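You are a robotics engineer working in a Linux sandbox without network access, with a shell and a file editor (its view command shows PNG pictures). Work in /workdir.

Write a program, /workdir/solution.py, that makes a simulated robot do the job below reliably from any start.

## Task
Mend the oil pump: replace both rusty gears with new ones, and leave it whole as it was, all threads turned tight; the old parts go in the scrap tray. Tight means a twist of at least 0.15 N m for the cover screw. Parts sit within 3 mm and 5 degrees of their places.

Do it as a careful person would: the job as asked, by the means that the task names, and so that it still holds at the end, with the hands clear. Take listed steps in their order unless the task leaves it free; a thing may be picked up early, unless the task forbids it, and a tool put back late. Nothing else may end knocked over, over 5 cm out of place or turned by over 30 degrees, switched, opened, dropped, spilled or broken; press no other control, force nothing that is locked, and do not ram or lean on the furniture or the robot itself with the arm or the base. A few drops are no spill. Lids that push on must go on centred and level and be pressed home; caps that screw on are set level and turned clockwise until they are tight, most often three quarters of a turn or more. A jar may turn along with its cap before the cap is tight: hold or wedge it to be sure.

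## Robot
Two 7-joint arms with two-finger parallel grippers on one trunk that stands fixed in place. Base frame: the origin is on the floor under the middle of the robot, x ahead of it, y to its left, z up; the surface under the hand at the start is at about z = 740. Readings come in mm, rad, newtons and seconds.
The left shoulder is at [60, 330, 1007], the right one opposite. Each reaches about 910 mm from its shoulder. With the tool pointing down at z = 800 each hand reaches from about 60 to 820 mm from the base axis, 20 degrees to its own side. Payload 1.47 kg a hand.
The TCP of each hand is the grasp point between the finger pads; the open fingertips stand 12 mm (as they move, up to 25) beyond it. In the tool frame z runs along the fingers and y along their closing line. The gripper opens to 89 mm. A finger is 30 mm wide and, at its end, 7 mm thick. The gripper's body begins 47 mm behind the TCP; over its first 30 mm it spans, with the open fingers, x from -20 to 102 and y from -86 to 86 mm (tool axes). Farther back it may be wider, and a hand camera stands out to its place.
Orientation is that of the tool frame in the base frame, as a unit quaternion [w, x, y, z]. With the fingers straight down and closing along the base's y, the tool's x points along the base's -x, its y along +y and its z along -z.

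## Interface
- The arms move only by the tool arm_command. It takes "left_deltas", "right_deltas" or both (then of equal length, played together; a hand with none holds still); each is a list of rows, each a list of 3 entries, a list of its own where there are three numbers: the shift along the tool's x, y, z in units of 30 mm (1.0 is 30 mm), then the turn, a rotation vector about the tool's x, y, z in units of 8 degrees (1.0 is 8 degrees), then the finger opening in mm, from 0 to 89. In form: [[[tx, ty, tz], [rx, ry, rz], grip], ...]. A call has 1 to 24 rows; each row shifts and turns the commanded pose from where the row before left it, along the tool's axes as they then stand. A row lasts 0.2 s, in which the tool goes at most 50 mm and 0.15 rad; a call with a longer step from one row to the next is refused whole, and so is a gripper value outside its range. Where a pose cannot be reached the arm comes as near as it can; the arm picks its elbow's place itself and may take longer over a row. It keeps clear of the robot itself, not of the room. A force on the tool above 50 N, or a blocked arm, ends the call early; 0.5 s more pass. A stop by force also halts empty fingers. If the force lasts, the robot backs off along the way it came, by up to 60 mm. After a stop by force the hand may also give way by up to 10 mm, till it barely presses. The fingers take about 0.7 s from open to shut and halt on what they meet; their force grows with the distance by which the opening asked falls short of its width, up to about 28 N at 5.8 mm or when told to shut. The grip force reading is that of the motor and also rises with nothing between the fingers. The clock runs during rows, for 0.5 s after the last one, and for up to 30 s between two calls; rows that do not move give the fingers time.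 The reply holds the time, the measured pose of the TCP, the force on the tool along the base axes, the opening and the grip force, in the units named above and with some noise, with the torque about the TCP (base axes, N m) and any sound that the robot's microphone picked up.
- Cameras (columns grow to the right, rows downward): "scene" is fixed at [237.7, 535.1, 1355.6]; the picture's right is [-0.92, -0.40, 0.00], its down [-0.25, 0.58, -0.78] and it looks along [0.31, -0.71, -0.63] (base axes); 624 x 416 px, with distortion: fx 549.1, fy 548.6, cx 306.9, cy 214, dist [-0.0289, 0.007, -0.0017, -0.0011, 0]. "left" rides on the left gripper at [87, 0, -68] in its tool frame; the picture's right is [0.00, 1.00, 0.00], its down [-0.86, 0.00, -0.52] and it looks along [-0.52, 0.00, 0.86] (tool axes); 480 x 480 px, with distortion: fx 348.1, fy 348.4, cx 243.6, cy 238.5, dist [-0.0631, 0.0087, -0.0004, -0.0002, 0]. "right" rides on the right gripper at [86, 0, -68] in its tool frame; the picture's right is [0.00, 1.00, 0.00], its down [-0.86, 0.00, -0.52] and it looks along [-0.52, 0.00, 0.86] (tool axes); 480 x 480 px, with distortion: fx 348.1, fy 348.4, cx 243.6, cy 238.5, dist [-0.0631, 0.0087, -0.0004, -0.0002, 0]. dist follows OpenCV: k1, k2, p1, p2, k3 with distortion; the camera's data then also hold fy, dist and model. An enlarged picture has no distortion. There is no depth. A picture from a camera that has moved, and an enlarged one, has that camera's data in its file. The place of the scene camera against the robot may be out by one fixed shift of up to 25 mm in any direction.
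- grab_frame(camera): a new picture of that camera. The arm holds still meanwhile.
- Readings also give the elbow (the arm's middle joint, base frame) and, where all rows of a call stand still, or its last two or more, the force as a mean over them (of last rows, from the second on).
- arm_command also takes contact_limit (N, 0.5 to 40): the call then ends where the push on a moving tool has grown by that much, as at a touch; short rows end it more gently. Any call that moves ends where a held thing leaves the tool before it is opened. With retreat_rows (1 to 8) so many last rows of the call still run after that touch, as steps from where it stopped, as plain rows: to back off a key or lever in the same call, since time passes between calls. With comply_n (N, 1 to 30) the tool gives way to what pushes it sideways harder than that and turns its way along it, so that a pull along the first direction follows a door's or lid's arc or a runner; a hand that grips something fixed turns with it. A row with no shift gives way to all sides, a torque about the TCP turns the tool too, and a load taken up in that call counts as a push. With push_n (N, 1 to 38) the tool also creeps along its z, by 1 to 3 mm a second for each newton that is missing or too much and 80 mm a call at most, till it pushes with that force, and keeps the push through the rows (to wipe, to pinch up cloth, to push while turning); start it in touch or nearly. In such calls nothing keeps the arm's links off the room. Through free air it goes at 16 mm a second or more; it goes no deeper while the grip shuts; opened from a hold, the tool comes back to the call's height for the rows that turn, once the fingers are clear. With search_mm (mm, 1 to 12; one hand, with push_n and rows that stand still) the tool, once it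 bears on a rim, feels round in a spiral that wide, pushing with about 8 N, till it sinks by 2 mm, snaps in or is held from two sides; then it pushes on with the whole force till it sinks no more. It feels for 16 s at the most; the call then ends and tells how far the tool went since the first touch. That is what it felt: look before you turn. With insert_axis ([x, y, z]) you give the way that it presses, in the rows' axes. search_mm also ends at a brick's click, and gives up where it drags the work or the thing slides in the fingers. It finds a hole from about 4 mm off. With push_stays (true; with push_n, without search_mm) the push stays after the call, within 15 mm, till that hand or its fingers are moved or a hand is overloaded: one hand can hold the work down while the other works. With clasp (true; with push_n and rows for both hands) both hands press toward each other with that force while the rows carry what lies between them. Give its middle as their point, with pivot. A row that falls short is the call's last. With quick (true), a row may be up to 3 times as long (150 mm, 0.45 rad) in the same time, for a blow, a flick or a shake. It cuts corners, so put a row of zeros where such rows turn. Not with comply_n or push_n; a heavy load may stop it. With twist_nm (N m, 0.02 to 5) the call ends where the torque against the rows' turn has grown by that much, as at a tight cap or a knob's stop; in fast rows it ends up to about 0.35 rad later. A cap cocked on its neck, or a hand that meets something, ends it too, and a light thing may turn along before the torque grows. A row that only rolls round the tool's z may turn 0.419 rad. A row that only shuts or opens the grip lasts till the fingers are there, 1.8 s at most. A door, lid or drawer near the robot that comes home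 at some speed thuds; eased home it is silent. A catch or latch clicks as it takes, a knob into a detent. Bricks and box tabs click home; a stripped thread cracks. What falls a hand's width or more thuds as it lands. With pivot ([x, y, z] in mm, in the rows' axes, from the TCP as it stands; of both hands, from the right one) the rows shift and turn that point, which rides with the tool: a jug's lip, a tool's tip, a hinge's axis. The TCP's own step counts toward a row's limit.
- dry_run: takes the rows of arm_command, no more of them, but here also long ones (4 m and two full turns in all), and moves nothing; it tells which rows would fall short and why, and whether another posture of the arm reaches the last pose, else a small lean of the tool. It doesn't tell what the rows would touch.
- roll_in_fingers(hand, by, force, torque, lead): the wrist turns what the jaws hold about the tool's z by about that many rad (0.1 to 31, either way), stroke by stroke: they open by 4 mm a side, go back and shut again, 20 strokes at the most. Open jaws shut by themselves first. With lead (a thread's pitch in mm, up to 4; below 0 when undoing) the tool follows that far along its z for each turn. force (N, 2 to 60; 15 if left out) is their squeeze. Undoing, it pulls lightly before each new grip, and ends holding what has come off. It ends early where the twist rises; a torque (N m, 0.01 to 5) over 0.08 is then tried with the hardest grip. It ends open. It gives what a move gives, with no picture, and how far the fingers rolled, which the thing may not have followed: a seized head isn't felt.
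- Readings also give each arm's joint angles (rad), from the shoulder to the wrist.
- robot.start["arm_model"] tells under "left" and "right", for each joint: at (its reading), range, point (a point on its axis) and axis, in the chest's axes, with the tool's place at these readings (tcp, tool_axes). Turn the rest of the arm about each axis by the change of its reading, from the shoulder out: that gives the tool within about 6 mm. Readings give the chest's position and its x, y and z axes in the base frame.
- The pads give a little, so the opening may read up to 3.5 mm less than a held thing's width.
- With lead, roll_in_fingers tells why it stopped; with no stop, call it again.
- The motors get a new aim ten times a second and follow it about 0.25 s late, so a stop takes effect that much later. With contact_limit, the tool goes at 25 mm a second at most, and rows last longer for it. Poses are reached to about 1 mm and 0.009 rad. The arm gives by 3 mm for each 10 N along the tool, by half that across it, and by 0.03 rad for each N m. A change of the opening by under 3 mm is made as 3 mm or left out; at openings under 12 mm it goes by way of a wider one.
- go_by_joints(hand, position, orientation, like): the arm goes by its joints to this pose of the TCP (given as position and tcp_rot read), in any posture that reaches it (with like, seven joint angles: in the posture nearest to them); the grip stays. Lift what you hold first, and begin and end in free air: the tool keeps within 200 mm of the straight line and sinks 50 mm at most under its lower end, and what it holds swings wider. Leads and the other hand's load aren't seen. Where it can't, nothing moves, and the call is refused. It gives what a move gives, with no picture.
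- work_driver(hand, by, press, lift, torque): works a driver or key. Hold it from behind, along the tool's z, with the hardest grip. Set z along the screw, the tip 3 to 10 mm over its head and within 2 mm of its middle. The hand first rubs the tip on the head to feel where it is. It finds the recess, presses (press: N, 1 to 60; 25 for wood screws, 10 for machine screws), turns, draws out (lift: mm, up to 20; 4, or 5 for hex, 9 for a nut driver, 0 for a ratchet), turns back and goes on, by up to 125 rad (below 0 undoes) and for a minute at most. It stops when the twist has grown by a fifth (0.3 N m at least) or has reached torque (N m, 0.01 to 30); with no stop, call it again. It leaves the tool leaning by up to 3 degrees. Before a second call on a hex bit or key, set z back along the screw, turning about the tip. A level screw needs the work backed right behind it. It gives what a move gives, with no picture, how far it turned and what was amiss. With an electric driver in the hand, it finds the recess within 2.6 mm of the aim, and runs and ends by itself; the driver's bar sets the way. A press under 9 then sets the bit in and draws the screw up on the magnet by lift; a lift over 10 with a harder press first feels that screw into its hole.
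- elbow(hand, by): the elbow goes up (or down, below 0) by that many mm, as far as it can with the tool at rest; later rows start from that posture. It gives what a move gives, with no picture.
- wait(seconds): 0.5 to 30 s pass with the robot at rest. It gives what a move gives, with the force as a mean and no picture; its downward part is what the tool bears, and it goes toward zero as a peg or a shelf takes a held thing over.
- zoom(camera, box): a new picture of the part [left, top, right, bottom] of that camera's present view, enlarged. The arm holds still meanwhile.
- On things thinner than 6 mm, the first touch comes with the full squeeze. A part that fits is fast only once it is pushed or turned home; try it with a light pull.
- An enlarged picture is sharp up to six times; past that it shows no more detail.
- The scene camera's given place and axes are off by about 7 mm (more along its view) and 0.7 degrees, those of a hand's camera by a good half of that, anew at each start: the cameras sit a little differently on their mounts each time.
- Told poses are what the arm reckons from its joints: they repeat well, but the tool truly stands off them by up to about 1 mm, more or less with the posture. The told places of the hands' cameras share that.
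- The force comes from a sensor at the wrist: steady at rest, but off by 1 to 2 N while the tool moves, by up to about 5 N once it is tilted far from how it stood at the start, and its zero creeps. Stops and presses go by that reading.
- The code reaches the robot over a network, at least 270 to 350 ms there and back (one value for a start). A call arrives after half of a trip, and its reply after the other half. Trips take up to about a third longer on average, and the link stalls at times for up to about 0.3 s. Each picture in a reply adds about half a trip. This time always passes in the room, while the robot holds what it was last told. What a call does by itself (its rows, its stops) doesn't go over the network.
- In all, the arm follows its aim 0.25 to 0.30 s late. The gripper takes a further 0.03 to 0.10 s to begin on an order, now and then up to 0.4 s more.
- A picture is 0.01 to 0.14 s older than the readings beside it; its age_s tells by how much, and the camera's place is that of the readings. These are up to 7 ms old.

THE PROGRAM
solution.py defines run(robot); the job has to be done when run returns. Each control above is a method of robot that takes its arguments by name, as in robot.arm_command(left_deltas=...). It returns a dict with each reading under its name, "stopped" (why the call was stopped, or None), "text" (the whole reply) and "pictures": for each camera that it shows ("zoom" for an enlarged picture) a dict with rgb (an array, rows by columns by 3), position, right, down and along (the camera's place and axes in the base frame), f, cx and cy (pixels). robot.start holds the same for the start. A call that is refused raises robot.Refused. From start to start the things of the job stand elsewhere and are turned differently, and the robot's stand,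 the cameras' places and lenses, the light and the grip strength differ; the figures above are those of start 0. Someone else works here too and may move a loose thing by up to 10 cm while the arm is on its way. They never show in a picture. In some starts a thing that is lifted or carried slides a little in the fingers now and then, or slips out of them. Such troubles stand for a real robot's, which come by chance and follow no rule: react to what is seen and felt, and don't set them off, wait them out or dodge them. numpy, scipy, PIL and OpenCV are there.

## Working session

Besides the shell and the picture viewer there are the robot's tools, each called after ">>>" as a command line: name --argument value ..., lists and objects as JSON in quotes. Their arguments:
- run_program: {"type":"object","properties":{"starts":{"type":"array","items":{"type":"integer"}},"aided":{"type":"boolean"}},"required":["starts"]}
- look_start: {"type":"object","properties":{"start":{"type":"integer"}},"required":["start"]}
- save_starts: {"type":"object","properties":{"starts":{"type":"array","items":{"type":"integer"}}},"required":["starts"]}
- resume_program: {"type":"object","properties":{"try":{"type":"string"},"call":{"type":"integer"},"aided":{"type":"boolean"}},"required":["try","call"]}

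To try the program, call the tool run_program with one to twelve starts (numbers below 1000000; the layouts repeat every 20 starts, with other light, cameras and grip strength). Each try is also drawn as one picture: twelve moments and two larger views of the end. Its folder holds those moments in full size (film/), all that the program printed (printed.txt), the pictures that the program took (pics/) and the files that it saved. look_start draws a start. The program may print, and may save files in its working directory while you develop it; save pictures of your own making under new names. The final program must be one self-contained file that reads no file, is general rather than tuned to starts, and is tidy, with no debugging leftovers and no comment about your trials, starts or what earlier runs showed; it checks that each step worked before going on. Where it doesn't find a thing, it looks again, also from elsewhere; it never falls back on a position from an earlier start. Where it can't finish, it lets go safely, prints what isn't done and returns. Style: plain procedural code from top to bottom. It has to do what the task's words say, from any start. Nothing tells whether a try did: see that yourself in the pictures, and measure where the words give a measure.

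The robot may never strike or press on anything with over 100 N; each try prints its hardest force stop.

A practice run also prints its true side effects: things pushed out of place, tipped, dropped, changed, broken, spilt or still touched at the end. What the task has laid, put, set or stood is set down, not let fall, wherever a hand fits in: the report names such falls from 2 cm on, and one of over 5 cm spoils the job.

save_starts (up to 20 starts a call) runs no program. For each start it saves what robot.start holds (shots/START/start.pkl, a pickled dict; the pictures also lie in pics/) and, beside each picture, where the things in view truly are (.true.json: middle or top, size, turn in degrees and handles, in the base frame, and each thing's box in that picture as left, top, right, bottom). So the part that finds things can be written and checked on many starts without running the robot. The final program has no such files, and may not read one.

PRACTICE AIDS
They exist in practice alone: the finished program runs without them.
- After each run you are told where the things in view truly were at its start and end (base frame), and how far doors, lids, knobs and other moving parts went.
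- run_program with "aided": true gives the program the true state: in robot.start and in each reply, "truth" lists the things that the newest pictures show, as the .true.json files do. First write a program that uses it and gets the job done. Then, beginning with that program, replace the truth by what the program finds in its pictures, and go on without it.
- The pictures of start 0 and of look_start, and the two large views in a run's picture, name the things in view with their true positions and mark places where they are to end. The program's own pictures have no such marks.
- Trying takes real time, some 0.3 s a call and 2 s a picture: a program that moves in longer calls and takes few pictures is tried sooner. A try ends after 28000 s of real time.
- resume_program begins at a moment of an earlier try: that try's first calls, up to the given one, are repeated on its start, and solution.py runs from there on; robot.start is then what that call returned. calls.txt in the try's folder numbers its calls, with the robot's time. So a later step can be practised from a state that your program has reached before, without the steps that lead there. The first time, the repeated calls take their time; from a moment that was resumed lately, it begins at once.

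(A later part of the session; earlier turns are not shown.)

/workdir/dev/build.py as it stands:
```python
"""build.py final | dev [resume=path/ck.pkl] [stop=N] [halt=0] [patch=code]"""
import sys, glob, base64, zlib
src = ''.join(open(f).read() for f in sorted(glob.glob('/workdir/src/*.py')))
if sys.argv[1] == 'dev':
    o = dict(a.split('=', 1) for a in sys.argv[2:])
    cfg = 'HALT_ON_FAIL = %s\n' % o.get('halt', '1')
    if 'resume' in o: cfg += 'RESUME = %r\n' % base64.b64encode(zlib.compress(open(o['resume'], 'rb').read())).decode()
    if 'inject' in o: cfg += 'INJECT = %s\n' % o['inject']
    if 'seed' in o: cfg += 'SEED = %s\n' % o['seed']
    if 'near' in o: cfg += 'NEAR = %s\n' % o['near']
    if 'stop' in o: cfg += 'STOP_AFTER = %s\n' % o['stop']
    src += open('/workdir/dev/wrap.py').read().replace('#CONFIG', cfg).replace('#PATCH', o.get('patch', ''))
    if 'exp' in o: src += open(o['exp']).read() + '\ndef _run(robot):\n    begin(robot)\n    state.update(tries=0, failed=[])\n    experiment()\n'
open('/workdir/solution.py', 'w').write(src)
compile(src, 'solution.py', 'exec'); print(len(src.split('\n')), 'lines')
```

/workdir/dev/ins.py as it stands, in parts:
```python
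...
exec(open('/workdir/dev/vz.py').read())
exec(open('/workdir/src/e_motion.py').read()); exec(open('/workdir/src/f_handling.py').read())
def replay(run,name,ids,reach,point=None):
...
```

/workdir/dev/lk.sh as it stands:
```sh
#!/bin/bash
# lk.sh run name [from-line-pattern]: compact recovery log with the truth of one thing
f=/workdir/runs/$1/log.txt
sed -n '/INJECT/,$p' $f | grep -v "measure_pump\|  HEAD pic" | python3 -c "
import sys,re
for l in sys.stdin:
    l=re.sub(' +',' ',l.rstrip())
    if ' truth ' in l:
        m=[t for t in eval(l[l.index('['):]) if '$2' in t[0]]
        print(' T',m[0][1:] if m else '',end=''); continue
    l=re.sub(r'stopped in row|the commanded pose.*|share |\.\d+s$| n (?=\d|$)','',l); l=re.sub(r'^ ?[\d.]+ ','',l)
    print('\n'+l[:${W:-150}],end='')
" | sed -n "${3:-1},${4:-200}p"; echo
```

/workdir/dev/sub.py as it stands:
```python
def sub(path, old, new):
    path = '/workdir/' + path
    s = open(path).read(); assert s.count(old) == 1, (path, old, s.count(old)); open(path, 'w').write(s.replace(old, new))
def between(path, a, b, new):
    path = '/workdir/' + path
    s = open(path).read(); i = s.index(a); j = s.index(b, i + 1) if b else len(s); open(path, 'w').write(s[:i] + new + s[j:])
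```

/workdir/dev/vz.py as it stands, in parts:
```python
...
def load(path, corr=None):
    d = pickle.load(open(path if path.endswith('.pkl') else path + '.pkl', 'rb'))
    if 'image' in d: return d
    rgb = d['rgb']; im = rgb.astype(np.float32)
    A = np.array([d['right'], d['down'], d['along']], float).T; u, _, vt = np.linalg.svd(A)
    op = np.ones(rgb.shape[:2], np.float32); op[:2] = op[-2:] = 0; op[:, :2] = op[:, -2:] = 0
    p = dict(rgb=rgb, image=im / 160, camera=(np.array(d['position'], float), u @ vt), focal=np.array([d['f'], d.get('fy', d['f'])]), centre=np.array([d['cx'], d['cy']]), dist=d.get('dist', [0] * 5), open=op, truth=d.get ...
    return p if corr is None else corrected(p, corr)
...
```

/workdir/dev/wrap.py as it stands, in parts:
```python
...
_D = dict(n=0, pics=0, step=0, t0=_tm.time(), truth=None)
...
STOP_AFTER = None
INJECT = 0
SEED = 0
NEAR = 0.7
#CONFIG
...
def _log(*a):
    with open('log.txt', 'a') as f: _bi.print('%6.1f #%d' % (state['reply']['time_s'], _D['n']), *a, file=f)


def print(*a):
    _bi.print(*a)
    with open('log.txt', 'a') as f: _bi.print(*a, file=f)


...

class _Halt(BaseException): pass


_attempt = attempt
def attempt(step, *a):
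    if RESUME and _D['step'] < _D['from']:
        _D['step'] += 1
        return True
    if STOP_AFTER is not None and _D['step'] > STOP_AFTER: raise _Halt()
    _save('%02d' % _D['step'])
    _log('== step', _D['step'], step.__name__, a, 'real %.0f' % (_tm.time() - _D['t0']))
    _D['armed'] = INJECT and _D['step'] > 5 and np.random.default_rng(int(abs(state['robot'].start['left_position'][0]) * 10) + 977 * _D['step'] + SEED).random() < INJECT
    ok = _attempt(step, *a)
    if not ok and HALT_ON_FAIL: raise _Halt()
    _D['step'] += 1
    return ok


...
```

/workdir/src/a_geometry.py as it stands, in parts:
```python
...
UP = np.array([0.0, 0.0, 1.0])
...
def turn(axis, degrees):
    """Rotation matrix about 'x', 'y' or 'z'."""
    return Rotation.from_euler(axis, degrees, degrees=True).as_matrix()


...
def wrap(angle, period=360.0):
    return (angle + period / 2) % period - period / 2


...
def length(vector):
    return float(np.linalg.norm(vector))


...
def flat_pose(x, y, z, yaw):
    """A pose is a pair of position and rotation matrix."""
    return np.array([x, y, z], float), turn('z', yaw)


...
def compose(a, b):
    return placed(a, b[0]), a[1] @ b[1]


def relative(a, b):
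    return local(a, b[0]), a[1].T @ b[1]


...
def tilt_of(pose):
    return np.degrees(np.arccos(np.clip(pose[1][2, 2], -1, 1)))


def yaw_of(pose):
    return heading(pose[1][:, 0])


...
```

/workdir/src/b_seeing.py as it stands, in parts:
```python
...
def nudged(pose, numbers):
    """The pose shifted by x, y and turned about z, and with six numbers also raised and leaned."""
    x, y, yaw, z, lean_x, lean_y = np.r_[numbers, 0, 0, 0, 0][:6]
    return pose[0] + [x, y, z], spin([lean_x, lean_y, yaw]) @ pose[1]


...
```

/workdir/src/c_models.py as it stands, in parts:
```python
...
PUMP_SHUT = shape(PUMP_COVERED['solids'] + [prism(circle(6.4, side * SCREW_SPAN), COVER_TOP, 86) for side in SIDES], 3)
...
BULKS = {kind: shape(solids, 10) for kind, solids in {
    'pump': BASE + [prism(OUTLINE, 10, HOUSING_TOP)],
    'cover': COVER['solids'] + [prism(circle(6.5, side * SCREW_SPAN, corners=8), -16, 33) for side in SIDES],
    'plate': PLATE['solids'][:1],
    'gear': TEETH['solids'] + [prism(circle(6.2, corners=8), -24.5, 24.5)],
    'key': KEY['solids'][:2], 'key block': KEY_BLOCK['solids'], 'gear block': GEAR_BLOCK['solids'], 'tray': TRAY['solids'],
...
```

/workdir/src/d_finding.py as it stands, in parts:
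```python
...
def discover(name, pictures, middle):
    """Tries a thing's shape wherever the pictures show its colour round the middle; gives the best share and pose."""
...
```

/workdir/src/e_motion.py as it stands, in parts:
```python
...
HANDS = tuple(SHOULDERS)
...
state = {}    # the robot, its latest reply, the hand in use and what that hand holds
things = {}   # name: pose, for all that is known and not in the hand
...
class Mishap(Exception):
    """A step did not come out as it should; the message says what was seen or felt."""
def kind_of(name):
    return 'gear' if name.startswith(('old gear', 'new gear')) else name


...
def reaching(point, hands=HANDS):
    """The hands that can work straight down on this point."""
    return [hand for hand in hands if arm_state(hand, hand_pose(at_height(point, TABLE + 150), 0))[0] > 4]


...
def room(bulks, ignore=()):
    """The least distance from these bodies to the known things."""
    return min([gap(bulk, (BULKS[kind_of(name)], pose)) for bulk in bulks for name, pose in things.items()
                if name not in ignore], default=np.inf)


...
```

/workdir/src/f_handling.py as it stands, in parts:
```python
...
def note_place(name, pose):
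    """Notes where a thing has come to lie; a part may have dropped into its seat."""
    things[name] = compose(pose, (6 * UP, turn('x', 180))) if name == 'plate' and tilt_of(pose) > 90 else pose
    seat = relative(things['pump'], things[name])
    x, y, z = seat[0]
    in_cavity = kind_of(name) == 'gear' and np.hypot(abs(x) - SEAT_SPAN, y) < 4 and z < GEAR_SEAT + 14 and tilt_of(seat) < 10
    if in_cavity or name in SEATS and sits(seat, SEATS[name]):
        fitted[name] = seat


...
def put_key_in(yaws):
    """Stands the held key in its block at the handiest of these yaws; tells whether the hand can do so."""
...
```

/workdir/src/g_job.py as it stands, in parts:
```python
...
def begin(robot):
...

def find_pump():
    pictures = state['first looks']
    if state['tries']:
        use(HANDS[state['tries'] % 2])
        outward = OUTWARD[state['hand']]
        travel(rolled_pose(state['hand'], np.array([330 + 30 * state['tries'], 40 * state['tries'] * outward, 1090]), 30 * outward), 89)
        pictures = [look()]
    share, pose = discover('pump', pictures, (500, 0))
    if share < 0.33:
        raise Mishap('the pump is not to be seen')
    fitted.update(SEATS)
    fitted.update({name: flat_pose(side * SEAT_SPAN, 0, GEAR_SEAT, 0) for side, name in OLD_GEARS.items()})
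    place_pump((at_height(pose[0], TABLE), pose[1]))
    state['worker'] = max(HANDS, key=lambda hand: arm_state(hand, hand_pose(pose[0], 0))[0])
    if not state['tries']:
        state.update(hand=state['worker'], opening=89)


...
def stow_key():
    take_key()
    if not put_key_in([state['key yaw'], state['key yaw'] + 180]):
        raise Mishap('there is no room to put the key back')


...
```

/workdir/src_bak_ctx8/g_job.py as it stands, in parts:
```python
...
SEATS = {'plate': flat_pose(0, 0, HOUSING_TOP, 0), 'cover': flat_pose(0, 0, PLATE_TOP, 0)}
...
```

```bash
cd /workdir && cat > /tmp/pf2.py <<'E'
import sys, glob, pickle, json, types
exec(''.join(open(f).read() for f in sorted(glob.glob('/workdir/src/*.py'))))
_m=match
def match(*a):
    r=_m(*a); L.append(r); return r
for n in range(int(sys.argv[1]),int(sys.argv[2])):
    st=pickle.load(open(f'/workdir/shots/{n}/start.pkl','rb')); begin(types.SimpleNamespace(start=st)); o=[]
    T=json.load(open(f'/workdir/shots/{n}/pics/000_scene.true.json')); T=T if isinstance(T,list) else T.get('things',T)
    t=[x for x in T if x['name']=='pump cover'][0]; c=np.array(t.get('middle',t.get('centre')))
    for p in state['first looks']:
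        L=[]; discover('pump',[p],(500,0))
        wrong=max([s for s,p in L if length((p[0]-c)[:2])>25],default=0); right=max([s for s,p in L if length((p[0]-c)[:2])<=25],default=0)
        o.append('%.2f/%.2f'%(right,wrong))
    print('%d:%s'%(n,' '.join(o)),end='  ',flush=True)
E
(python3 /tmp/pf2.py 200 230 > /tmp/o1.txt 2>&1 & python3 /tmp/pf2.py 230 260 > /tmp/o2.txt 2>&1; wait); cat /tmp/o1.txt /tmp/o2.txt
```

```text
200:0.78/0.38 0.70/0.37  201:0.72/0.41 0.77/0.32  202:0.70/0.47 0.60/0.37  203:0.71/0.41 0.76/0.44  204:0.72/0.00 0.70/0.34  205:0.76/0.00 0.75/0.35  206:0.74/0.35 0.65/0.42  207:0.70/0.31 0.76/0.40  208:0.70/0.42 0.76/0.45  209:0.74/0.42 0.49/0.45  210:0.68/0.30 0.75/0.41  211:0.76/0.00 0.74/0.40  212:0.72/0.55 0.71/0.43  213:0.74/0.43 0.78/0.38  214:0.49/0.48 0.75/0.39  215:0.68/0.38 0.78/0.39  216:0.76/0.37 0.74/0.44  217:0.73/0.61 0.71/0.40  218:0.63/0.00 0.74/0.41  219:0.73/0.43 0.66/0.39  220:0.71/0.40 0.69/0.37  221:0.72/0.42 0.73/0.41  222:0.64/0.33 0.55/0.38  223:0.70/0.37 0.72/0.41  224:0.73/0.00 0.74/0.36  225:0.74/0.00 0.70/0.38  226:0.75/0.38 0.68/0.36  227:0.76/0.41 0.80/0.40  228:0.72/0.36 0.76/0.40  229:0.78/0.43 0.67/0.42  230:0.65/0.53 0.75/0.46  231:0.76/0.38 0.70/0.43  232:0.71/0.52 0.70/0.40  233:0.70/0.39 0.72/0.37  234:0.78/0.45 0.75/0.31  235:0.78/0.40 0.78/0.40  236:0.73/0.44 0.68/0.33  237:0.72/0.53 0.68/0.38  238:0.66/0.46 0.77/0.40  239:0.73/0.38 0.71/0.39  240:0.00/0.52 0.70/0.37  241:0.77/0.45 0.73/0.36  242:0.66/0.33 0.69/0.43  243:0.73/0.41 0.68/0.35  244:0.74/0.50 0.71/0.36  245:0.76/0.00 0.76/0.38  246:0.81/0.41 0.65/0.36  247:0.75/0.49 0.75/0.37  248:0.76/0.45 0.68/0.33  249:0.75/0.30 0.68/0.44  250:0.75/0.45 0.70/0.37  251:0.71/0.00 0.71/0.43  252:0.67/0.58 0.65/0.36  253:0.75/0.44 0.68/0.36  254:0.81/0.49 0.74/0.37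  255:0.75/0.32 0.70/0.40  256:0.75/0.44 0.71/0.40  257:0.68/0.57 0.71/0.43  258:0.73/0.56 0.71/0.34  259:0.77/0.41 0.68/0.36  
```

```bash
cd /workdir && cat > /tmp/e4.py <<'E'
exec(open('/workdir/dev/sub.py').read())
sub('src/g_job.py', """    share, pose = discover('pump', pictures, (500, 0))
    if share < 0.33:
        raise Mishap('the pump is not to be seen')
""", """    guesses = [discover('pump', [picture], (500, 0)) for picture in pictures]
    guesses = [pose for share, pose in guesses if share > 0.55]
    if not guesses:
        raise Mishap('the pump is not to be seen')
    pose = max(guesses, key=lambda pose: sum(match(PUMP_SHUT, [pose], [picture], 25, 2.5)[0] for picture in pictures))
""")
sub('src/g_job.py', """def find_pump():
""", """def find_pump():
    \"\"\"The cameras do not agree well yet, so each picture is matched by itself.\"\"\"
""")
E
python3 /tmp/e4.py; cat > dev/pf.py <<'E'
"""pf.py a b: pump finding on saved starts"""
import sys, glob, pickle, json, types
exec(''.join(open(f).read() for f in sorted(glob.glob('/workdir/src/*.py'))))
for n in range(int(sys.argv[1]),int(sys.argv[2])):
    st=pickle.load(open(f'/workdir/shots/{n}/start.pkl','rb')); begin(types.SimpleNamespace(start=st)); state['tries']=0
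    find_pump(); pose=things['pump']
    T=json.load(open(f'/workdir/shots/{n}/pics/000_scene.true.json')); T=T if isinstance(T,list) else T.get('things',T)
    t=[x for x in T if x['name']=='pump cover'][0]; c=np.array(t.get('middle',t.get('centre')))
    print('%d:e%.0f/%.0f'%(n,length((pose[0]-c)[:2]),wrap(yaw_of(pose)+90,180)),end=' ',flush=True)
E
(python3 dev/pf.py 200 240 > /tmp/o1.txt 2>&1 & (python3 dev/pf.py 240 260; python3 dev/pf.py 0 20) > /tmp/o2.txt 2>&1; wait); cat /tmp/o1.txt /tmp/o2.txt
```

```text
200:e6/-0 201:e0/0 202:e9/0 203:e5/-0 204:e5/-0 205:e8/0 206:e3/-0 207:e4/-0 208:e10/0 209:e10/0 210:e6/0 211:e7/-0 212:e3/-0 213:e2/0 214:e5/-0 215:e2/1 216:e3/0 217:e2/0 218:e2/0 219:e2/1 220:e3/0 221:e8/0 222:e7/-0 223:e10/-1 224:e7/0 225:e2/-0 226:e4/0 227:e4/0 228:e4/-0 229:e4/-0 230:e2/0 231:e4/-0 232:e5/0 233:e2/0 234:e10/0 235:e2/0 236:e5/0 237:e5/0 238:e10/-0 239:e3/0 240:e7/-0 241:e4/0 242:e6/-0 243:e7/-1 244:e7/0 245:e6/0 246:e1/0 247:e2/-1 248:e6/0 249:e8/-0 250:e4/0 251:e5/-0 252:e6/-0 253:e1/-0 254:e4/-0 255:e4/-0 256:e4/-0 257:e6/-0 258:e3/0 259:e2/0 0:e7/-1 1:e2/0 2:e5/-0 3:e1/1 4:e3/0 5:e2/-0 6:e5/-0 7:e3/-0 8:e9/-0 9:e6/1 10:e3/0 11:e6/1 12:e7/1 13:e4/-0 14:e7/-0 15:e5/1 16:e5/0 17:e3/0 18:e5/-0 19:e8/-1 
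```

```bash
cd /workdir && python3 dev/sm.py 035 | cut -c1-1100 | grep -v "^##" | sed 's/Setback: the [a-z0-9 ]* has left the fingers.; //g'; W=150 bash dev/lk.sh 035_start92 'rusty gear' 1 200 | sed -n '/step 15/,/step 16/p' | cut -c1-150 | head -40
```

```text
  s9 hold KEY 0.80 [0.1, 0.1, 2.3, -0.3, 0.0, -0.1]; s10 hold KEY 0.69 [0.2, -0.0, 5.9, -0.3, -0.2, -0.2]; s10 hold KEY 0.72 [0.0, -0.0, 4.1, 0.3, -0.2, 0.0]; s13 s15 s15 Setback: the old gear 1 is not to be seen.; s16 s16 Setback: the old gear 2 is not to be seen.; s16 Setback: the old gear 2 is not to be seen.; s17 s18 s19 s20 s21 Setback: the plate has left the fingers.
  bites 19 missed 3; takes 22; snug [] rises ['0.1', '5.9', '7.9', '-0.2', '3.1', '4.4', '7.3']
  s9 hold KEY 0.84 [-0.2, 0.3, 4.1, -1.0, -0.6, -0.0]; s9 hold KEY 0.80 [-0.3, -0.0, -2.6, 0.2, 0.5, 0.0]; s13 s13 low measure_loose new gear 2 GEAR 0.23; s15 s15 low measure_loose new gear 2 GEAR 0.39; s15 Setback: the old gear 1 is not to be seen.; s15 Setback: the old gear 1 is not to be seen.; s15 hold GEAR 0.68 [0.8, -0.0, -0.2, 0.4, -2.7, 0.1]; s16 s16 Setback: the old gear 2 is not to be seen.; s17 low measure_loose new gear 1 GEAR 0.17; s17 Setback: the new gear 1 is no longer where it was.; s17 s17 press new gear 1 x4; s18 s18 hold GEAR 0.75 [-0.7, 0.1, 3.4, 0.7, 1.0, 0.3]; s19 s20 s21 Setback: the plate has left the fingers.
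  bites 18 missed 1; takes 29; snug [] rises ['0.2', '0.9', '7.3', '-0.3', '6.9']
  s3 low match_key KEY 0.22; s3 Setback: the key cannot be seen.; s3 low match_key KEY 0.21; s3 Setback: the key cannot be seen.; s3 low match_key KEY 0.20; s3 Setback: the key cannot be seen.; s3 low match_key KEY 0.20; s3 Setback: the key cannot be seen.; s3 low match_key KEY 0.20; s3 Setback: the key cannot be seen.; s3 low match_key KEY 0.19; s3 Setback: the key cannot be seen.; s3 low match_key KEY 0.19; s3 Setback: the key cannot be seen.; s3 low match_key KEY 0.19; s3 Setback: the key cannot be seen.; s3 low match_key KEY 0.19; s3 Setback: the key cannot be seen.
  bites 0 missed 0; takes 0; snug [] rises []
  s9 press key x4; s13 s13 low measure_loose new gear 2 GEAR 0.23; s15 s16 s17 s17 hold GEAR 0.65 [2.9, 0.0, -2.6, -0.1, -2.7, 0.2]; s18 s19 1260.2 #534 SOUND heard: thud; s19 s20 1324.4 #569 SOUND heard: thud; s20 s21 Setback: the plate has left the fingers.
  bites 18 missed 0; takes 28; snug [] rises ['0.2', '8.3', '-0.0', '7.6']
#232 == step 15 scrap ('old gear 1',) real 815 T ([500.0, 95.0, 788.0], -90.0, 0)
#238 take old gear 1 by left opening 28 w 11.9 lean 0 hold [ 0.4 0. 35.9]
#238 INJECT old gear 1 row 2 of 9 d 16
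Setback: the old gear 1 has left the fingers.
#245 measure_loose tray TRAY pic [52, 53] 0.67 [575.0, 229.7, 740.4] yaw -81.5 tilt 0.00 T 
#245 measure_loose new gear 2 GEAR pic [52] 0.77 [584.1, 78.1, 765.3] yaw 119.3 tilt 0.50 T 
#245 measure_loose cover COVER pic [53] 0.78 [408.7, 260.6, 738.7] yaw -59.7 tilt 0.00 T 
#251 match_resting gear GEAR pic [54, 55] 0.22 [540.1, 152.2, 758.8] yaw -96.0 tilt 89.5 n [(3, 0.21), (47, 0.19), (92, 0.15), (125, 0.2), (179, 0.21)
#251 match_resting gear GEAR pic [54, 55] 0.17 [640.3, 208.3, 760.8] yaw -143.3 tilt 43.5 n [(1, 0.13), (43, 0.17), (91, 0.16), (124, 0.14), (179, 0.0
#251 match_resting gear GEAR pic [54, 55] 0.17 [640.0, 190.5, 756.5] yaw 2.1 tilt 90.9 n [(1, 0.14), (44, 0.13), (91, 0.17), (123, 0.14), (178, 0.14),
#251 match_resting gear GEAR pic [54, 55] 0.20 [547.0, 175.4, 755.9] yaw 99.5 tilt 91.0 n [(1, 0.17), (44, 0.16), (91, 0.2), (126, 0.2), (179, 0.2), (
#251 match_tumbled gear GEAR pic [54, 55] 0.28 [535.6, 174.3, 788.1] yaw -37.1 tilt 79.219 T ([506.0, 90.0, 810.0], -125.0, 68)
#251 match_tumbled gear GEAR pic [54, 55] 0.19 [641.9, 208.0, 759.1] yaw 77.4 tilt 107.520 T 
#251 match_tumbled gear GEAR pic [54, 55] 0.26 [605.9, 192.8, 796.6] yaw -163.8 tilt 93.019 T 
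#251 match_tumbled gear GEAR pic [54, 55] 0.26 [534.8, 179.2, 788.1] yaw -27.9 tilt 100.320 T ([506.0, 90.0, 810.0], -125.0, 68)
#263 match_resting gear GEAR pic [58, 59] 0.29 [693.7, 149.8, 760.4] yaw -172.0 tilt 89.2 n [(1, 0.24), (45, 0.22), (89, 0.29), (122, 0.2), (178, 0.23
#263 match_tumbled gear GEAR pic [58, 59] 0.30 [686.1, 137.2, 771.0] yaw -113.7 tilt 94.319 T 
#269 match_resting gear GEAR pic [60, 61] 0.05 [709.5, 366.1, 759.0] yaw -70.4 tilt 123.8 n [(0, 0.05), (44, 0.05), (90, 0.05), (124, 0.05), (179, 0.0
#269 match_tumbled gear GEAR pic [60, 61] 0.07 [710.9, 391.0, 749.1] yaw 28.3 tilt 61.420 T 
#275 match_resting gear GEAR pic [62, 63] 0.05 [779.5, 344.5, 757.2] yaw -139.1 tilt 90.4 n [(2, 0.04), (45, 0.05), (90, 0.05), (124, 0.05), (178, 0.0
#275 match_tumbled gear GEAR pic [62, 63] 0.07 [785.3, 355.5, 750.0] yaw 95.3 tilt 99.127 T 
Setback: the old gear 1 is not to be seen.
#281 measure_loose tray TRAY pic [64, 65] 0.68 [575.1, 229.8, 740.1] yaw -81.5 tilt 0.00 T 
#281 measure_loose new gear 2 GEAR pic [64] 0.79 [584.2, 78.1, 765.0] yaw 119.4 tilt 0.30 T 
#281 measure_loose cover COVER pic [65] 0.79 [408.8, 260.9, 738.5] yaw -59.7 tilt 0.00 T 
#287 match_resting gear GEAR pic [66, 67] 0.22 [555.7, 9.1, 756.6] yaw -4.3 tilt 90.7 n [(1, 0.12), (44, 0.14), (89, 0.18), (122, 0.2), (179, 0.13), (
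#287 match_resting gear GEAR pic [66, 67] 0.26 [534.1, 97.0, 761.6] yaw 0.3 tilt 91.1 n [(1, 0.24), (41, 0.15), (91, 0.26), (124, 0.15), (178, 0.23), 
#287 match_resting gear GEAR pic [66, 67] 0.00 [503.3, 119.7, 761.2] yaw 140.0 tilt 44.0 n [(0, 0.0), (44, 0.0), (90, 0.0), (125, 0.0), (180, 0.0), (9
#287 match_resting gear GEAR pic [66, 67] 0.25 [531.8, 150.3, 759.6] yaw -71.7 tilt 90.5 n [(1, 0.2), (46, 0.1), (94, 0.23), (127, 0.1), (179, 0.2), (
#287 match_tumbled gear GEAR pic [66, 67] 0.23 [559.3, 17.9, 753.9] yaw -34.5 tilt 80.020 T 
#287 match_tumbled gear GEAR pic [66, 67] 0.32 [559.8, 94.2, 764.5] yaw -48.1 tilt 106.420 T ([500.0, 65.0, 788.0], -72.0, 0)
#287 match_tumbled gear GEAR pic [66, 67] 0.72 [506.2, 90.1, 809.9] yaw -49.3 tilt 68.123 T ([506.0, 90.0, 810.0], -125.0, 68)
#287 note_place old gear 1 [506.2, 90.1, 809.9] yaw -49.3 tilt 68.1 fitted False
#290 measure_loose old gear 1 GEAR pic [68] 0.75 [506.2, 90.4, 810.1] yaw -49.2 tilt 68.30 T ([506.0, 90.0, 810.0], -125.0, 68)
#293 take old gear 1 by left opening 56 w 35.3 lean 0 hold [ 1.6 0. 16.9]
#296 measure_hold GEAR pic [69] 0.75 [590.6, -87.1, 793.0] yaw 36.8 tilt 44.2 n [0.23, -0.06, -1.32, 0.55, -0.29, 0.29] 0 T ([590.0, -87.0, 792.0], -1
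#299 rest_on at [582. -88. 775.] dz 0.7 lean 24
#305 match_resting gear GEAR pic [70, 71] 0.71 [590.5, -85.2, 761.4] yaw 97.4 tilt 44.2 n [(1, 0.25), (44, 0.71), (89, 0.24), (130, 0.49), (178, 0.21)
#305 note_place old gear 1 [590.5, -85.2, 761.2] yaw 97.4 tilt 44.2 fitted False
#308 measure_loose old gear 1 GEAR pic [72] 0.71 [590.8, -85.0, 762.1] yaw 97.5 tilt 44.50 T ([590.0, -85.0, 761.0], -17.0, 44)
```

```bash
cd /workdir && cat > /tmp/e5.py <<'E'
exec(open('/workdir/dev/sub.py').read())
sub('src/f_handling.py', '''    """Notes where a thing has come to lie; a part may have dropped into its seat."""
    things[name] = compose(pose, (6 * UP, turn('x', 180))) if name == 'plate' and tilt_of(pose) > 90 else pose
    seat = relative(things['pump'], things[name])
''', '''    """Notes where a thing has come to lie, a lid with its ends as they last were; a part may have dropped into its seat."""
    if name == 'plate' and tilt_of(pose) > 90:
        pose = compose(pose, (6 * UP, turn('x', 180)))
    if name in SEATS and abs(wrap(yaw_of(pose) - yaw_of(things[name]))) > 90:
        pose = compose(pose, flat_pose(0, 0, 0, 180))
    things[name] = pose
    seat = relative(things['pump'], pose)
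''')
sub('src/g_job.py', "    if not put_key_in([state['key yaw'], state['key yaw'] + 180]):", "    if not (put_key_in([state['key yaw']]) or put_key_in([state['key yaw'] + 180])):")
sub('dev/wrap.py', "    ok = _attempt(step, *a)\n", """    if FAKE and _D['step'] in FAKE: _fake(FAKE[_D['step']])
    ok = _attempt(step, *a)
""")
sub('dev/wrap.py', "INJECT = 0\n", "INJECT = 0\nFAKE = None\n")
sub('dev/wrap.py', "class _Halt(BaseException): pass\n", """class _Halt(BaseException): pass


def _fake(names):
    rng = np.random.default_rng(int(abs(state['robot'].start['left_position'][0]) * 10) + 31 * _D['step'] + SEED)
    for _ in range(100):
        a, r, yaw = rng.uniform(0, 6.28), rng.uniform(40, 100), rng.uniform(-25, 25)
        new = {n: nudged(things[n], [r * np.cos(a), r * np.sin(a), yaw]) for n in names}
        if all(room([(BULKS[kind_of(n)], p)], names) > 20 and reaching(p[0], [state['worker']] if n != 'tray' else HANDS) for n, p in new.items()):
            things.update(new); _log('   FAKE', names, round(r)); return
""")
sub('dev/build.py', "    if 'seed' in o:", "    if 'fake' in o: cfg += \"FAKE = {8: ['key', 'key block'], 15: ['tray'], 20: ['cover'], 24: ['key block']}\\n\"\n    if 'seed' in o:")
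E
python3 /tmp/e5.py; python3 dev/build.py dev fake=1
```

```text
1930 lines
```

>>> run_program --starts '[94,95,96,98,99,102,104,107]' --aided true

```text
start 94: the program ran to its end; ended at 1223 s after 500 calls; force stops 0; side effects: none; picture: runs/039_start94/film.png
truly, at the start (base frame, mm): new gear middle [415.0, 70.0, 764.0], turned 180.0 degrees; new gear middle [604.0, -122.0, 764.0], turned 124.0 degrees; wear plate middle [500.0, 80.0, 799.0], turned -90.0 degrees; pump cover middle [500.0, 80.0, 817.0], turned -90.0 degrees; cover screw middle [500.0, 124.0, 806.0], turned -90.0 degrees; cover screw middle [500.0, 36.0, 806.0], turned -90.0 degrees; scrap tray top [415.0, 251.0, 744.0], turned 33.0 degrees; hex key middle [316.0, -71.0, 788.0], turned -103.0 degrees; gear block middle [490.0, -95.0, 755.0], turned -90.0 degrees; key block middle [316.0, -71.0, 760.0], turned -103.0 degrees; scrap tray middle [415.0, 251.0, 755.0], turned 33.0 degrees; copper bearing shell middle [478.0, 490.0, 760.0], turned 180.0 degrees; rod flange nut middle [390.0, 510.0, 746.0], turned -73.0 degrees; silver bearing shell middle [522.0, 490.0, 760.0], turned 180.0 degrees; shell board middle [500.0, 525.0, 751.0], turned -180.0 degrees
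truly, at the end (base frame, mm): pump cover middle [500.0, 80.0, 817.0], turned -90.0 degrees; cover screw middle [500.0, 124.0, 806.0], turned 66.0 degrees; rusty gear middle [403.0, 222.0, 768.0], turned -90.0 degrees; rusty gear middle [426.0, 279.0, 768.0], turned -72.0 degrees; rod flange nut middle [390.0, 510.0, 746.0], turned -73.0 degrees; scrap tray middle [415.0, 251.0, 755.0], turned 33.0 degrees; copper bearing shell middle [478.0, 490.0, 760.0], turned 180.0 degrees; rod flange nut middle [390.0, 570.0, 746.0], turned -90.0 degrees; silver bearing shell middle [522.0, 490.0, 760.0], turned 180.0 degrees; shell board middle [500.0, 525.0, 751.0], turned -180.0 degrees; hex key middle [316.0, -69.0, 788.0], turned -103.0 degrees; short wrist pin middle [500.0, 565.0, 757.0], turned -90.0 degrees
Setback: the key is no longer where it was.
Setback: the key is not to be seen.
Setback: the key is not to be seen.
Setback: the tray is no longer where it was.
Setback: the cover is no longer where it was.
Setback: the key block is no longer where it was.
The pump is mended.

start 95: the program ran to its end; ended at 1381 s after 637 calls; force stops 0; side effects: none; picture: runs/039_start95/film.png
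truly, at the start (base frame, mm): new gear middle [747.0, -223.0, 764.0], turned 90.0 degrees; new gear middle [742.0, -100.0, 758.0], turned 99.0 degrees; wear plate middle [650.0, 30.0, 799.0], turned -90.0 degrees; pump cover middle [650.0, 30.0, 817.0], turned -90.0 degrees; cover screw middle [650.0, 74.0, 806.0], turned -90.0 degrees; cover screw middle [650.0, -14.0, 806.0], turned -90.0 degrees; scrap tray top [698.0, 214.0, 744.0], turned -61.0 degrees; hex key middle [503.0, -83.0, 788.0], turned -93.0 degrees; key block middle [503.0, -83.0, 760.0], turned -93.0 degrees; gear block middle [660.0, -125.0, 755.0], turned -84.0 degrees
truly, at the end (base frame, mm): wear plate middle [650.0, 30.0, 799.0], turned -90.0 degrees; pump cover middle [650.0, 29.0, 817.0], turned -89.0 degrees; cover screw middle [650.0, 74.0, 806.0], turned 69.0 degrees; cover screw middle [650.0, -14.0, 806.0], turned 109.0 degrees; rusty gear middle [694.0, 184.0, 768.0], turned -90.0 degrees; rusty gear middle [703.0, 245.0, 768.0], turned -72.0 degrees; scrap tray top [698.0, 214.0, 744.0], turned -61.0 degrees; rod flange nut middle [540.0, 460.0, 746.0], turned -73.0 degrees; rod flange nut middle [540.0, 520.0, 746.0], turned -90.0 degrees
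Setback: the new gear 2 is no longer where it was.
Setback: the key is no longer where it was.
Setback: the tray is no longer where it was.
Setback: the cover is no longer where it was.
Setback: the key block is no longer where it was.
The pump is mended.

start 96: the program ran to its end; ended at 1278 s after 508 calls; force stops 0; side effects: none; picture: runs/039_start96/film.png
truly, at the start (base frame, mm): new gear middle [419.0, -161.0, 764.0], turned 3.0 degrees; new gear middle [655.0, -297.0, 764.0], turned 159.0 degrees; wear plate middle [500.0, -70.0, 799.0], turned -90.0 degrees; pump cover middle [500.0, -70.0, 817.0], turned -90.0 degrees; cover screw middle [500.0, -26.0, 806.0], turned -90.0 degrees; cover screw middle [500.0, -114.0, 806.0], turned -90.0 degrees; scrap tray top [491.0, 88.0, 744.0], turned -117.0 degrees; hex key middle [310.0, -149.0, 788.0], turned -76.0 degrees; scrap tray middle [491.0, 88.0, 755.0], turned -117.0 degrees; key block middle [310.0, -149.0, 760.0], turned -76.0 degrees; copper bearing shell middle [478.0, 340.0, 760.0], turned 180.0 degrees; gear block middle [561.0, -258.0, 755.0], turned -64.0 degrees; silver bearing shell middle [522.0, 340.0, 760.0], turned 180.0 degrees; rod flange nut middle [390.0, 360.0, 746.0], turned -73.0 degrees; shell board middle [500.0, 375.0, 751.0], turned -180.0 degrees; short wrist pin middle [500.0, 415.0, 757.0], turned -90.0 degrees
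truly, at the end (base frame, mm): new gear middle [500.0, -85.0, 788.0], turned 36.0 degrees; wear plate middle [500.0, -69.0, 799.0], turned -90.0 degrees; pump cover middle [500.0, -69.0, 817.0], turned -90.0 degrees; cover screw middle [500.0, -26.0, 806.0], turned 87.0 degrees; cover screw middle [500.0, -114.0, 806.0], turned 129.0 degrees; rusty gear middle [487.0, 119.0, 768.0], turned -59.0 degrees; rusty gear middle [496.0, 58.0, 768.0], turned -72.0 degrees; scrap tray top [491.0, 88.0, 744.0], turned -117.0 degrees; hex key middle [310.0, -150.0, 788.0], turned -76.0 degrees; copper bearing shell middle [478.0, 340.0, 760.0], turned 180.0 degrees; shell board middle [500.0, 375.0, 751.0], turned -180.0 degrees; silver bearing shell middle [522.0, 340.0, 760.0], turned 180.0 degrees; key block middle [310.0, -150.0, 760.0], turned -76.0 degrees
Setback: the key is no longer where it was.
Setback: the key is not to be seen.
Setback: the key is not to be seen.
Setback: the key is not to be seen.
Setback: the key is not to be seen.
Setback: the key is not to be seen.
Setback: the tray is no longer where it was.
Setback: the cover is no longer where it was.
Setback: the key block is no longer where it was.
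The pump is mended.

start 98: the program ran to its end; ended at 1562 s after 746 calls; force stops 0; side effects: op key is still touched; picture: runs/039_start98/film.png
truly, at the start (base frame, mm): new gear middle [511.0, -178.0, 761.0], turned 10.0 degrees; new gear middle [471.0, -348.0, 758.0], turned 152.0 degrees; wear plate middle [550.0, -70.0, 799.0], turned -90.0 degrees; pump cover middle [550.0, -70.0, 817.0], turned -90.0 degrees; cover screw middle [550.0, -26.0, 806.0], turned -90.0 degrees; cover screw middle [550.0, -114.0, 806.0], turned -90.0 degrees; scrap tray top [486.0, 70.0, 744.0], turned -75.0 degrees; scrap tray middle [486.0, 70.0, 755.0], turned -75.0 degrees; hex key middle [367.0, -283.0, 788.0], turned -79.0 degrees; key block middle [367.0, -283.0, 760.0], turned -79.0 degrees; copper bearing shell middle [528.0, 340.0, 760.0], turned 180.0 degrees; gear block middle [534.0, -264.0, 755.0], turned -117.0 degrees; silver bearing shell middle [572.0, 340.0, 760.0], turned 180.0 degrees; rod flange nut middle [440.0, 360.0, 746.0], turned -73.0 degrees; shell board middle [550.0, 375.0, 751.0], turned -180.0 degrees; short wrist pin middle [550.0, 415.0, 757.0], turned -90.0 degrees
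truly, at the end (base frame, mm): new gear middle [550.0, -85.0, 788.0], turned 72.0 degrees; wear plate middle [550.0, -70.0, 799.0], turned -89.0 degrees; pump cover middle [551.0, -70.0, 817.0], turned -90.0 degrees; cover screw middle [550.0, -26.0, 806.0], turned 134.0 degrees; cover screw middle [550.0, -114.0, 806.0], turned -172.0 degrees; rusty gear middle [510.0, 51.0, 768.0], turned -90.0 degrees; scrap tray top [486.0, 70.0, 744.0], turned -75.0 degrees; hex key middle [366.0, -272.0, 852.0], turned -79.0 degrees; key block middle [367.0, -282.0, 760.0], turned -79.0 degrees; gear block middle [534.0, -264.0, 755.0], turned -116.0 degrees; rod flange nut middle [440.0, 420.0, 746.0], turned -90.0 degrees; rod flange nut middle [440.0, 360.0, 746.0], turned -73.0 degrees; scrap tray middle [486.0, 70.0, 755.0], turned -75.0 degrees; copper bearing shell middle [528.0, 340.0, 760.0], turned 180.0 degrees; short wrist pin middle [550.0, 415.0, 757.0], turned -90.0 degrees; shell board middle [550.0, 375.0, 751.0], turned -180.0 degrees
Setback: the key is no longer where it was.
Setback: the cover is no longer where it was.
Setback: the key block is no longer where it was.
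Setback: the key does not go in.
Setback: the key does not go in.
Setback: the key does not go in.
Setback: the key does not go in.
Setback: the key does not go in.
Setback: the key does not go in.
Setback: the key does not go in.
Setback: the key does not go in.
HALT

start 99: the program ran to its end; ended at 1102 s after 486 calls; force stops 0; side effects: none; picture: runs/039_start99/film.png
truly, at the start (base frame, mm): new gear middle [682.0, -100.0, 764.0], turned -131.0 degrees; new gear middle [501.0, -11.0, 764.0], turned -162.0 degrees; wear plate middle [600.0, -20.0, 799.0], turned -90.0 degrees; pump cover middle [600.0, -20.0, 817.0], turned -90.0 degrees; cover screw middle [600.0, 24.0, 806.0], turned -90.0 degrees; cover screw middle [600.0, -64.0, 806.0], turned -90.0 degrees; scrap tray top [620.0, 202.0, 744.0], turned -102.0 degrees; hex key middle [458.0, -203.0, 788.0], turned -82.0 degrees; key block middle [458.0, -203.0, 760.0], turned -82.0 degrees; gear block middle [590.0, -195.0, 755.0], turned -90.0 degrees; scrap tray middle [620.0, 202.0, 755.0], turned -102.0 degrees
truly, at the end (base frame, mm): wear plate middle [600.0, -20.0, 799.0], turned -90.0 degrees; pump cover middle [600.0, -19.0, 817.0], turned -91.0 degrees; cover screw middle [600.0, 24.0, 806.0], turned 12.0 degrees; cover screw middle [600.0, -64.0, 806.0], turned 106.0 degrees; rusty gear middle [597.0, 182.0, 768.0], turned -95.0 degrees; rusty gear middle [643.0, 222.0, 768.0], turned -102.0 degrees; scrap tray top [620.0, 202.0, 744.0], turned -102.0 degrees; hex key middle [459.0, -205.0, 788.0], turned -82.0 degrees; rod flange nut middle [490.0, 410.0, 746.0], turned -73.0 degrees; rod flange nut middle [490.0, 470.0, 746.0], turned -90.0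 degrees; key block middle [458.0, -205.0, 760.0], turned -82.0 degrees; copper bearing shell middle [578.0, 390.0, 760.0], turned 180.0 degrees
Setback: the key is no longer where it was.
Setback: the key does not go in.
Setback: the tray is no longer where it was.
Setback: the cover is no longer where it was.
Setback: the key block is no longer where it was.
The pump is mended.

start 102: the program ran to its end; ended at 1151 s after 498 calls; force stops 0; side effects: none; picture: runs/039_start102/film.png
truly, at the start (base frame, mm): new gear middle [746.0, -279.0, 764.0], turned 138.0 degrees; new gear middle [562.0, -150.0, 757.0], turned 10.0 degrees; wear plate middle [650.0, -20.0, 799.0], turned -90.0 degrees; pump cover middle [650.0, -20.0, 817.0], turned -90.0 degrees; cover screw middle [650.0, 24.0, 806.0], turned -90.0 degrees; cover screw middle [650.0, -64.0, 806.0], turned -90.0 degrees; scrap tray top [587.0, 148.0, 744.0], turned -46.0 degrees; scrap tray middle [587.0, 148.0, 755.0], turned -46.0 degrees; hex key middle [533.0, -267.0, 788.0], turned -119.0 degrees; rod flange nut middle [540.0, 410.0, 746.0], turned -73.0 degrees; gear block middle [536.0, -65.0, 755.0], turned -82.0 degrees; copper bearing shell middle [628.0, 390.0, 760.0], turned 180.0 degrees; key block middle [533.0, -267.0, 760.0], turned -119.0 degrees; rod flange nut middle [540.0, 470.0, 746.0], turned -90.0 degrees; silver bearing shell middle [672.0, 390.0, 760.0], turned 180.0 degrees; shell board middle [650.0, 425.0, 751.0], turned -180.0 degrees
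truly, at the end (base frame, mm): wear plate middle [650.0, -20.0, 799.0], turned -90.0 degrees; pump cover middle [650.0, -19.0, 817.0], turned -90.0 degrees; cover screw middle [650.0, 24.0, 806.0], turned 103.0 degrees; cover screw middle [650.0, -64.0, 806.0], turned 170.0 degrees; rusty gear middle [557.0, 153.0, 768.0], turned -85.0 degrees; rusty gear middle [617.0, 143.0, 768.0], turned -12.0 degrees; scrap tray top [587.0, 148.0, 744.0], turned -46.0 degrees; hex key middle [532.0, -268.0, 788.0], turned -119.0 degrees; rod flange nut middle [540.0, 410.0, 746.0], turned -73.0 degrees; key block middle [532.0, -268.0, 760.0], turned -119.0 degrees
Setback: the key is no longer where it was.
Setback: the plate has left the fingers.
Setback: the tray is no longer where it was.
Setback: the cover has left the fingers.
Setback: the key block is no longer where it was.
The pump is mended.

start 104: the program ran to its end; ended at 1532 s after 750 calls; force stops 0; side effects: none; picture: runs/039_start104/film.png
truly, at the start (base frame, mm): new gear middle [453.0, 45.0, 764.0], turned -66.0 degrees; new gear middle [526.0, -76.0, 757.0], turned -91.0 degrees; wear plate middle [550.0, 80.0, 799.0], turned -90.0 degrees; pump cover middle [550.0, 80.0, 817.0], turned -90.0 degrees; cover screw middle [550.0, 124.0, 806.0], turned -90.0 degrees; cover screw middle [550.0, 36.0, 806.0], turned -90.0 degrees; scrap tray top [467.0, 259.0, 744.0], turned -119.0 degrees; hex key middle [409.0, -63.0, 788.0], turned -102.0 degrees; key block middle [409.0, -63.0, 760.0], turned -102.0 degrees; gear block middle [609.0, -91.0, 755.0], turned -89.0 degrees; scrap tray middle [467.0, 259.0, 755.0], turned -119.0 degrees; copper bearing shell middle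 [528.0, 490.0, 760.0], turned 180.0 degrees; rod flange nut middle [440.0, 510.0, 746.0], turned -73.0 degrees; silver bearing shell middle [572.0, 490.0, 760.0], turned 180.0 degrees
truly, at the end (base frame, mm): hex key middle [410.0, -60.0, 788.0], turned 78.0 degrees
Setback: the key is no longer where it was.
Setback: the key does not go in.
Setback: the key does not go in.
Setback: the key does not go in.
Setback: the key does not go in.
Setback: the key does not go in.
Setback: the key does not go in.
Setback: the key does not go in.
Setback: the key does not go in.
Setback: the tray is no longer where it was.
Setback: the cover is no longer where it was.
Setback: the key block is no longer where it was.
The pump is mended.

start 107: the program ran to its end; ended at 1200 s after 517 calls; force stops 0; side effects: none; picture: runs/039_start107/film.png
truly, at the start (base frame, mm): new gear middle [634.0, -312.0, 757.0], turned 85.0 degrees; new gear middle [683.0, -144.0, 764.0], turned -164.0 degrees; wear plate middle [600.0, -20.0, 799.0], turned -90.0 degrees; pump cover middle [600.0, -20.0, 817.0], turned -90.0 degrees; cover screw middle [600.0, 24.0, 806.0], turned -90.0 degrees; cover screw middle [600.0, -64.0, 806.0], turned -90.0 degrees; scrap tray top [500.0, 162.0, 744.0], turned -55.0 degrees; hex key middle [437.0, -229.0, 788.0], turned -86.0 degrees; key block middle [437.0, -229.0, 760.0], turned -86.0 degrees; scrap tray middle [500.0, 162.0, 755.0], turned -55.0 degrees; gear block middle [576.0, -225.0, 755.0], turned -115.0 degrees
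truly, at the end (base frame, mm): wear plate middle [600.0, -20.0, 799.0], turned -90.0 degrees; pump cover middle [600.0, -21.0, 817.0], turned -90.0 degrees; cover screw middle [600.0, 24.0, 806.0], turned 71.0 degrees; cover screw middle [600.0, -64.0, 806.0], turned 132.0 degrees; rusty gear middle [529.0, 150.0, 768.0], turned -90.0 degrees; rusty gear middle [471.0, 172.0, 768.0], turned -12.0 degrees; scrap tray top [500.0, 162.0, 744.0], turned -55.0 degrees; hex key middle [437.0, -228.0, 788.0], turned -86.0 degrees; rod flange nut middle [490.0, 410.0, 746.0], turned -73.0 degrees; key block middle [437.0, -228.0, 760.0], turned -86.0 degrees; rod flange nut middle [490.0, 470.0, 746.0], turned -90.0 degrees; copper bearing shell middle [578.0, 390.0, 760.0], turned 180.0 degrees
Setback: the key is no longer where it was.
Setback: the tray is no longer where it was.
Setback: the plate has left the fingers.
Setback: the cover is no longer where it was.
Setback: the key block is no longer where it was.
The pump is mended.
```

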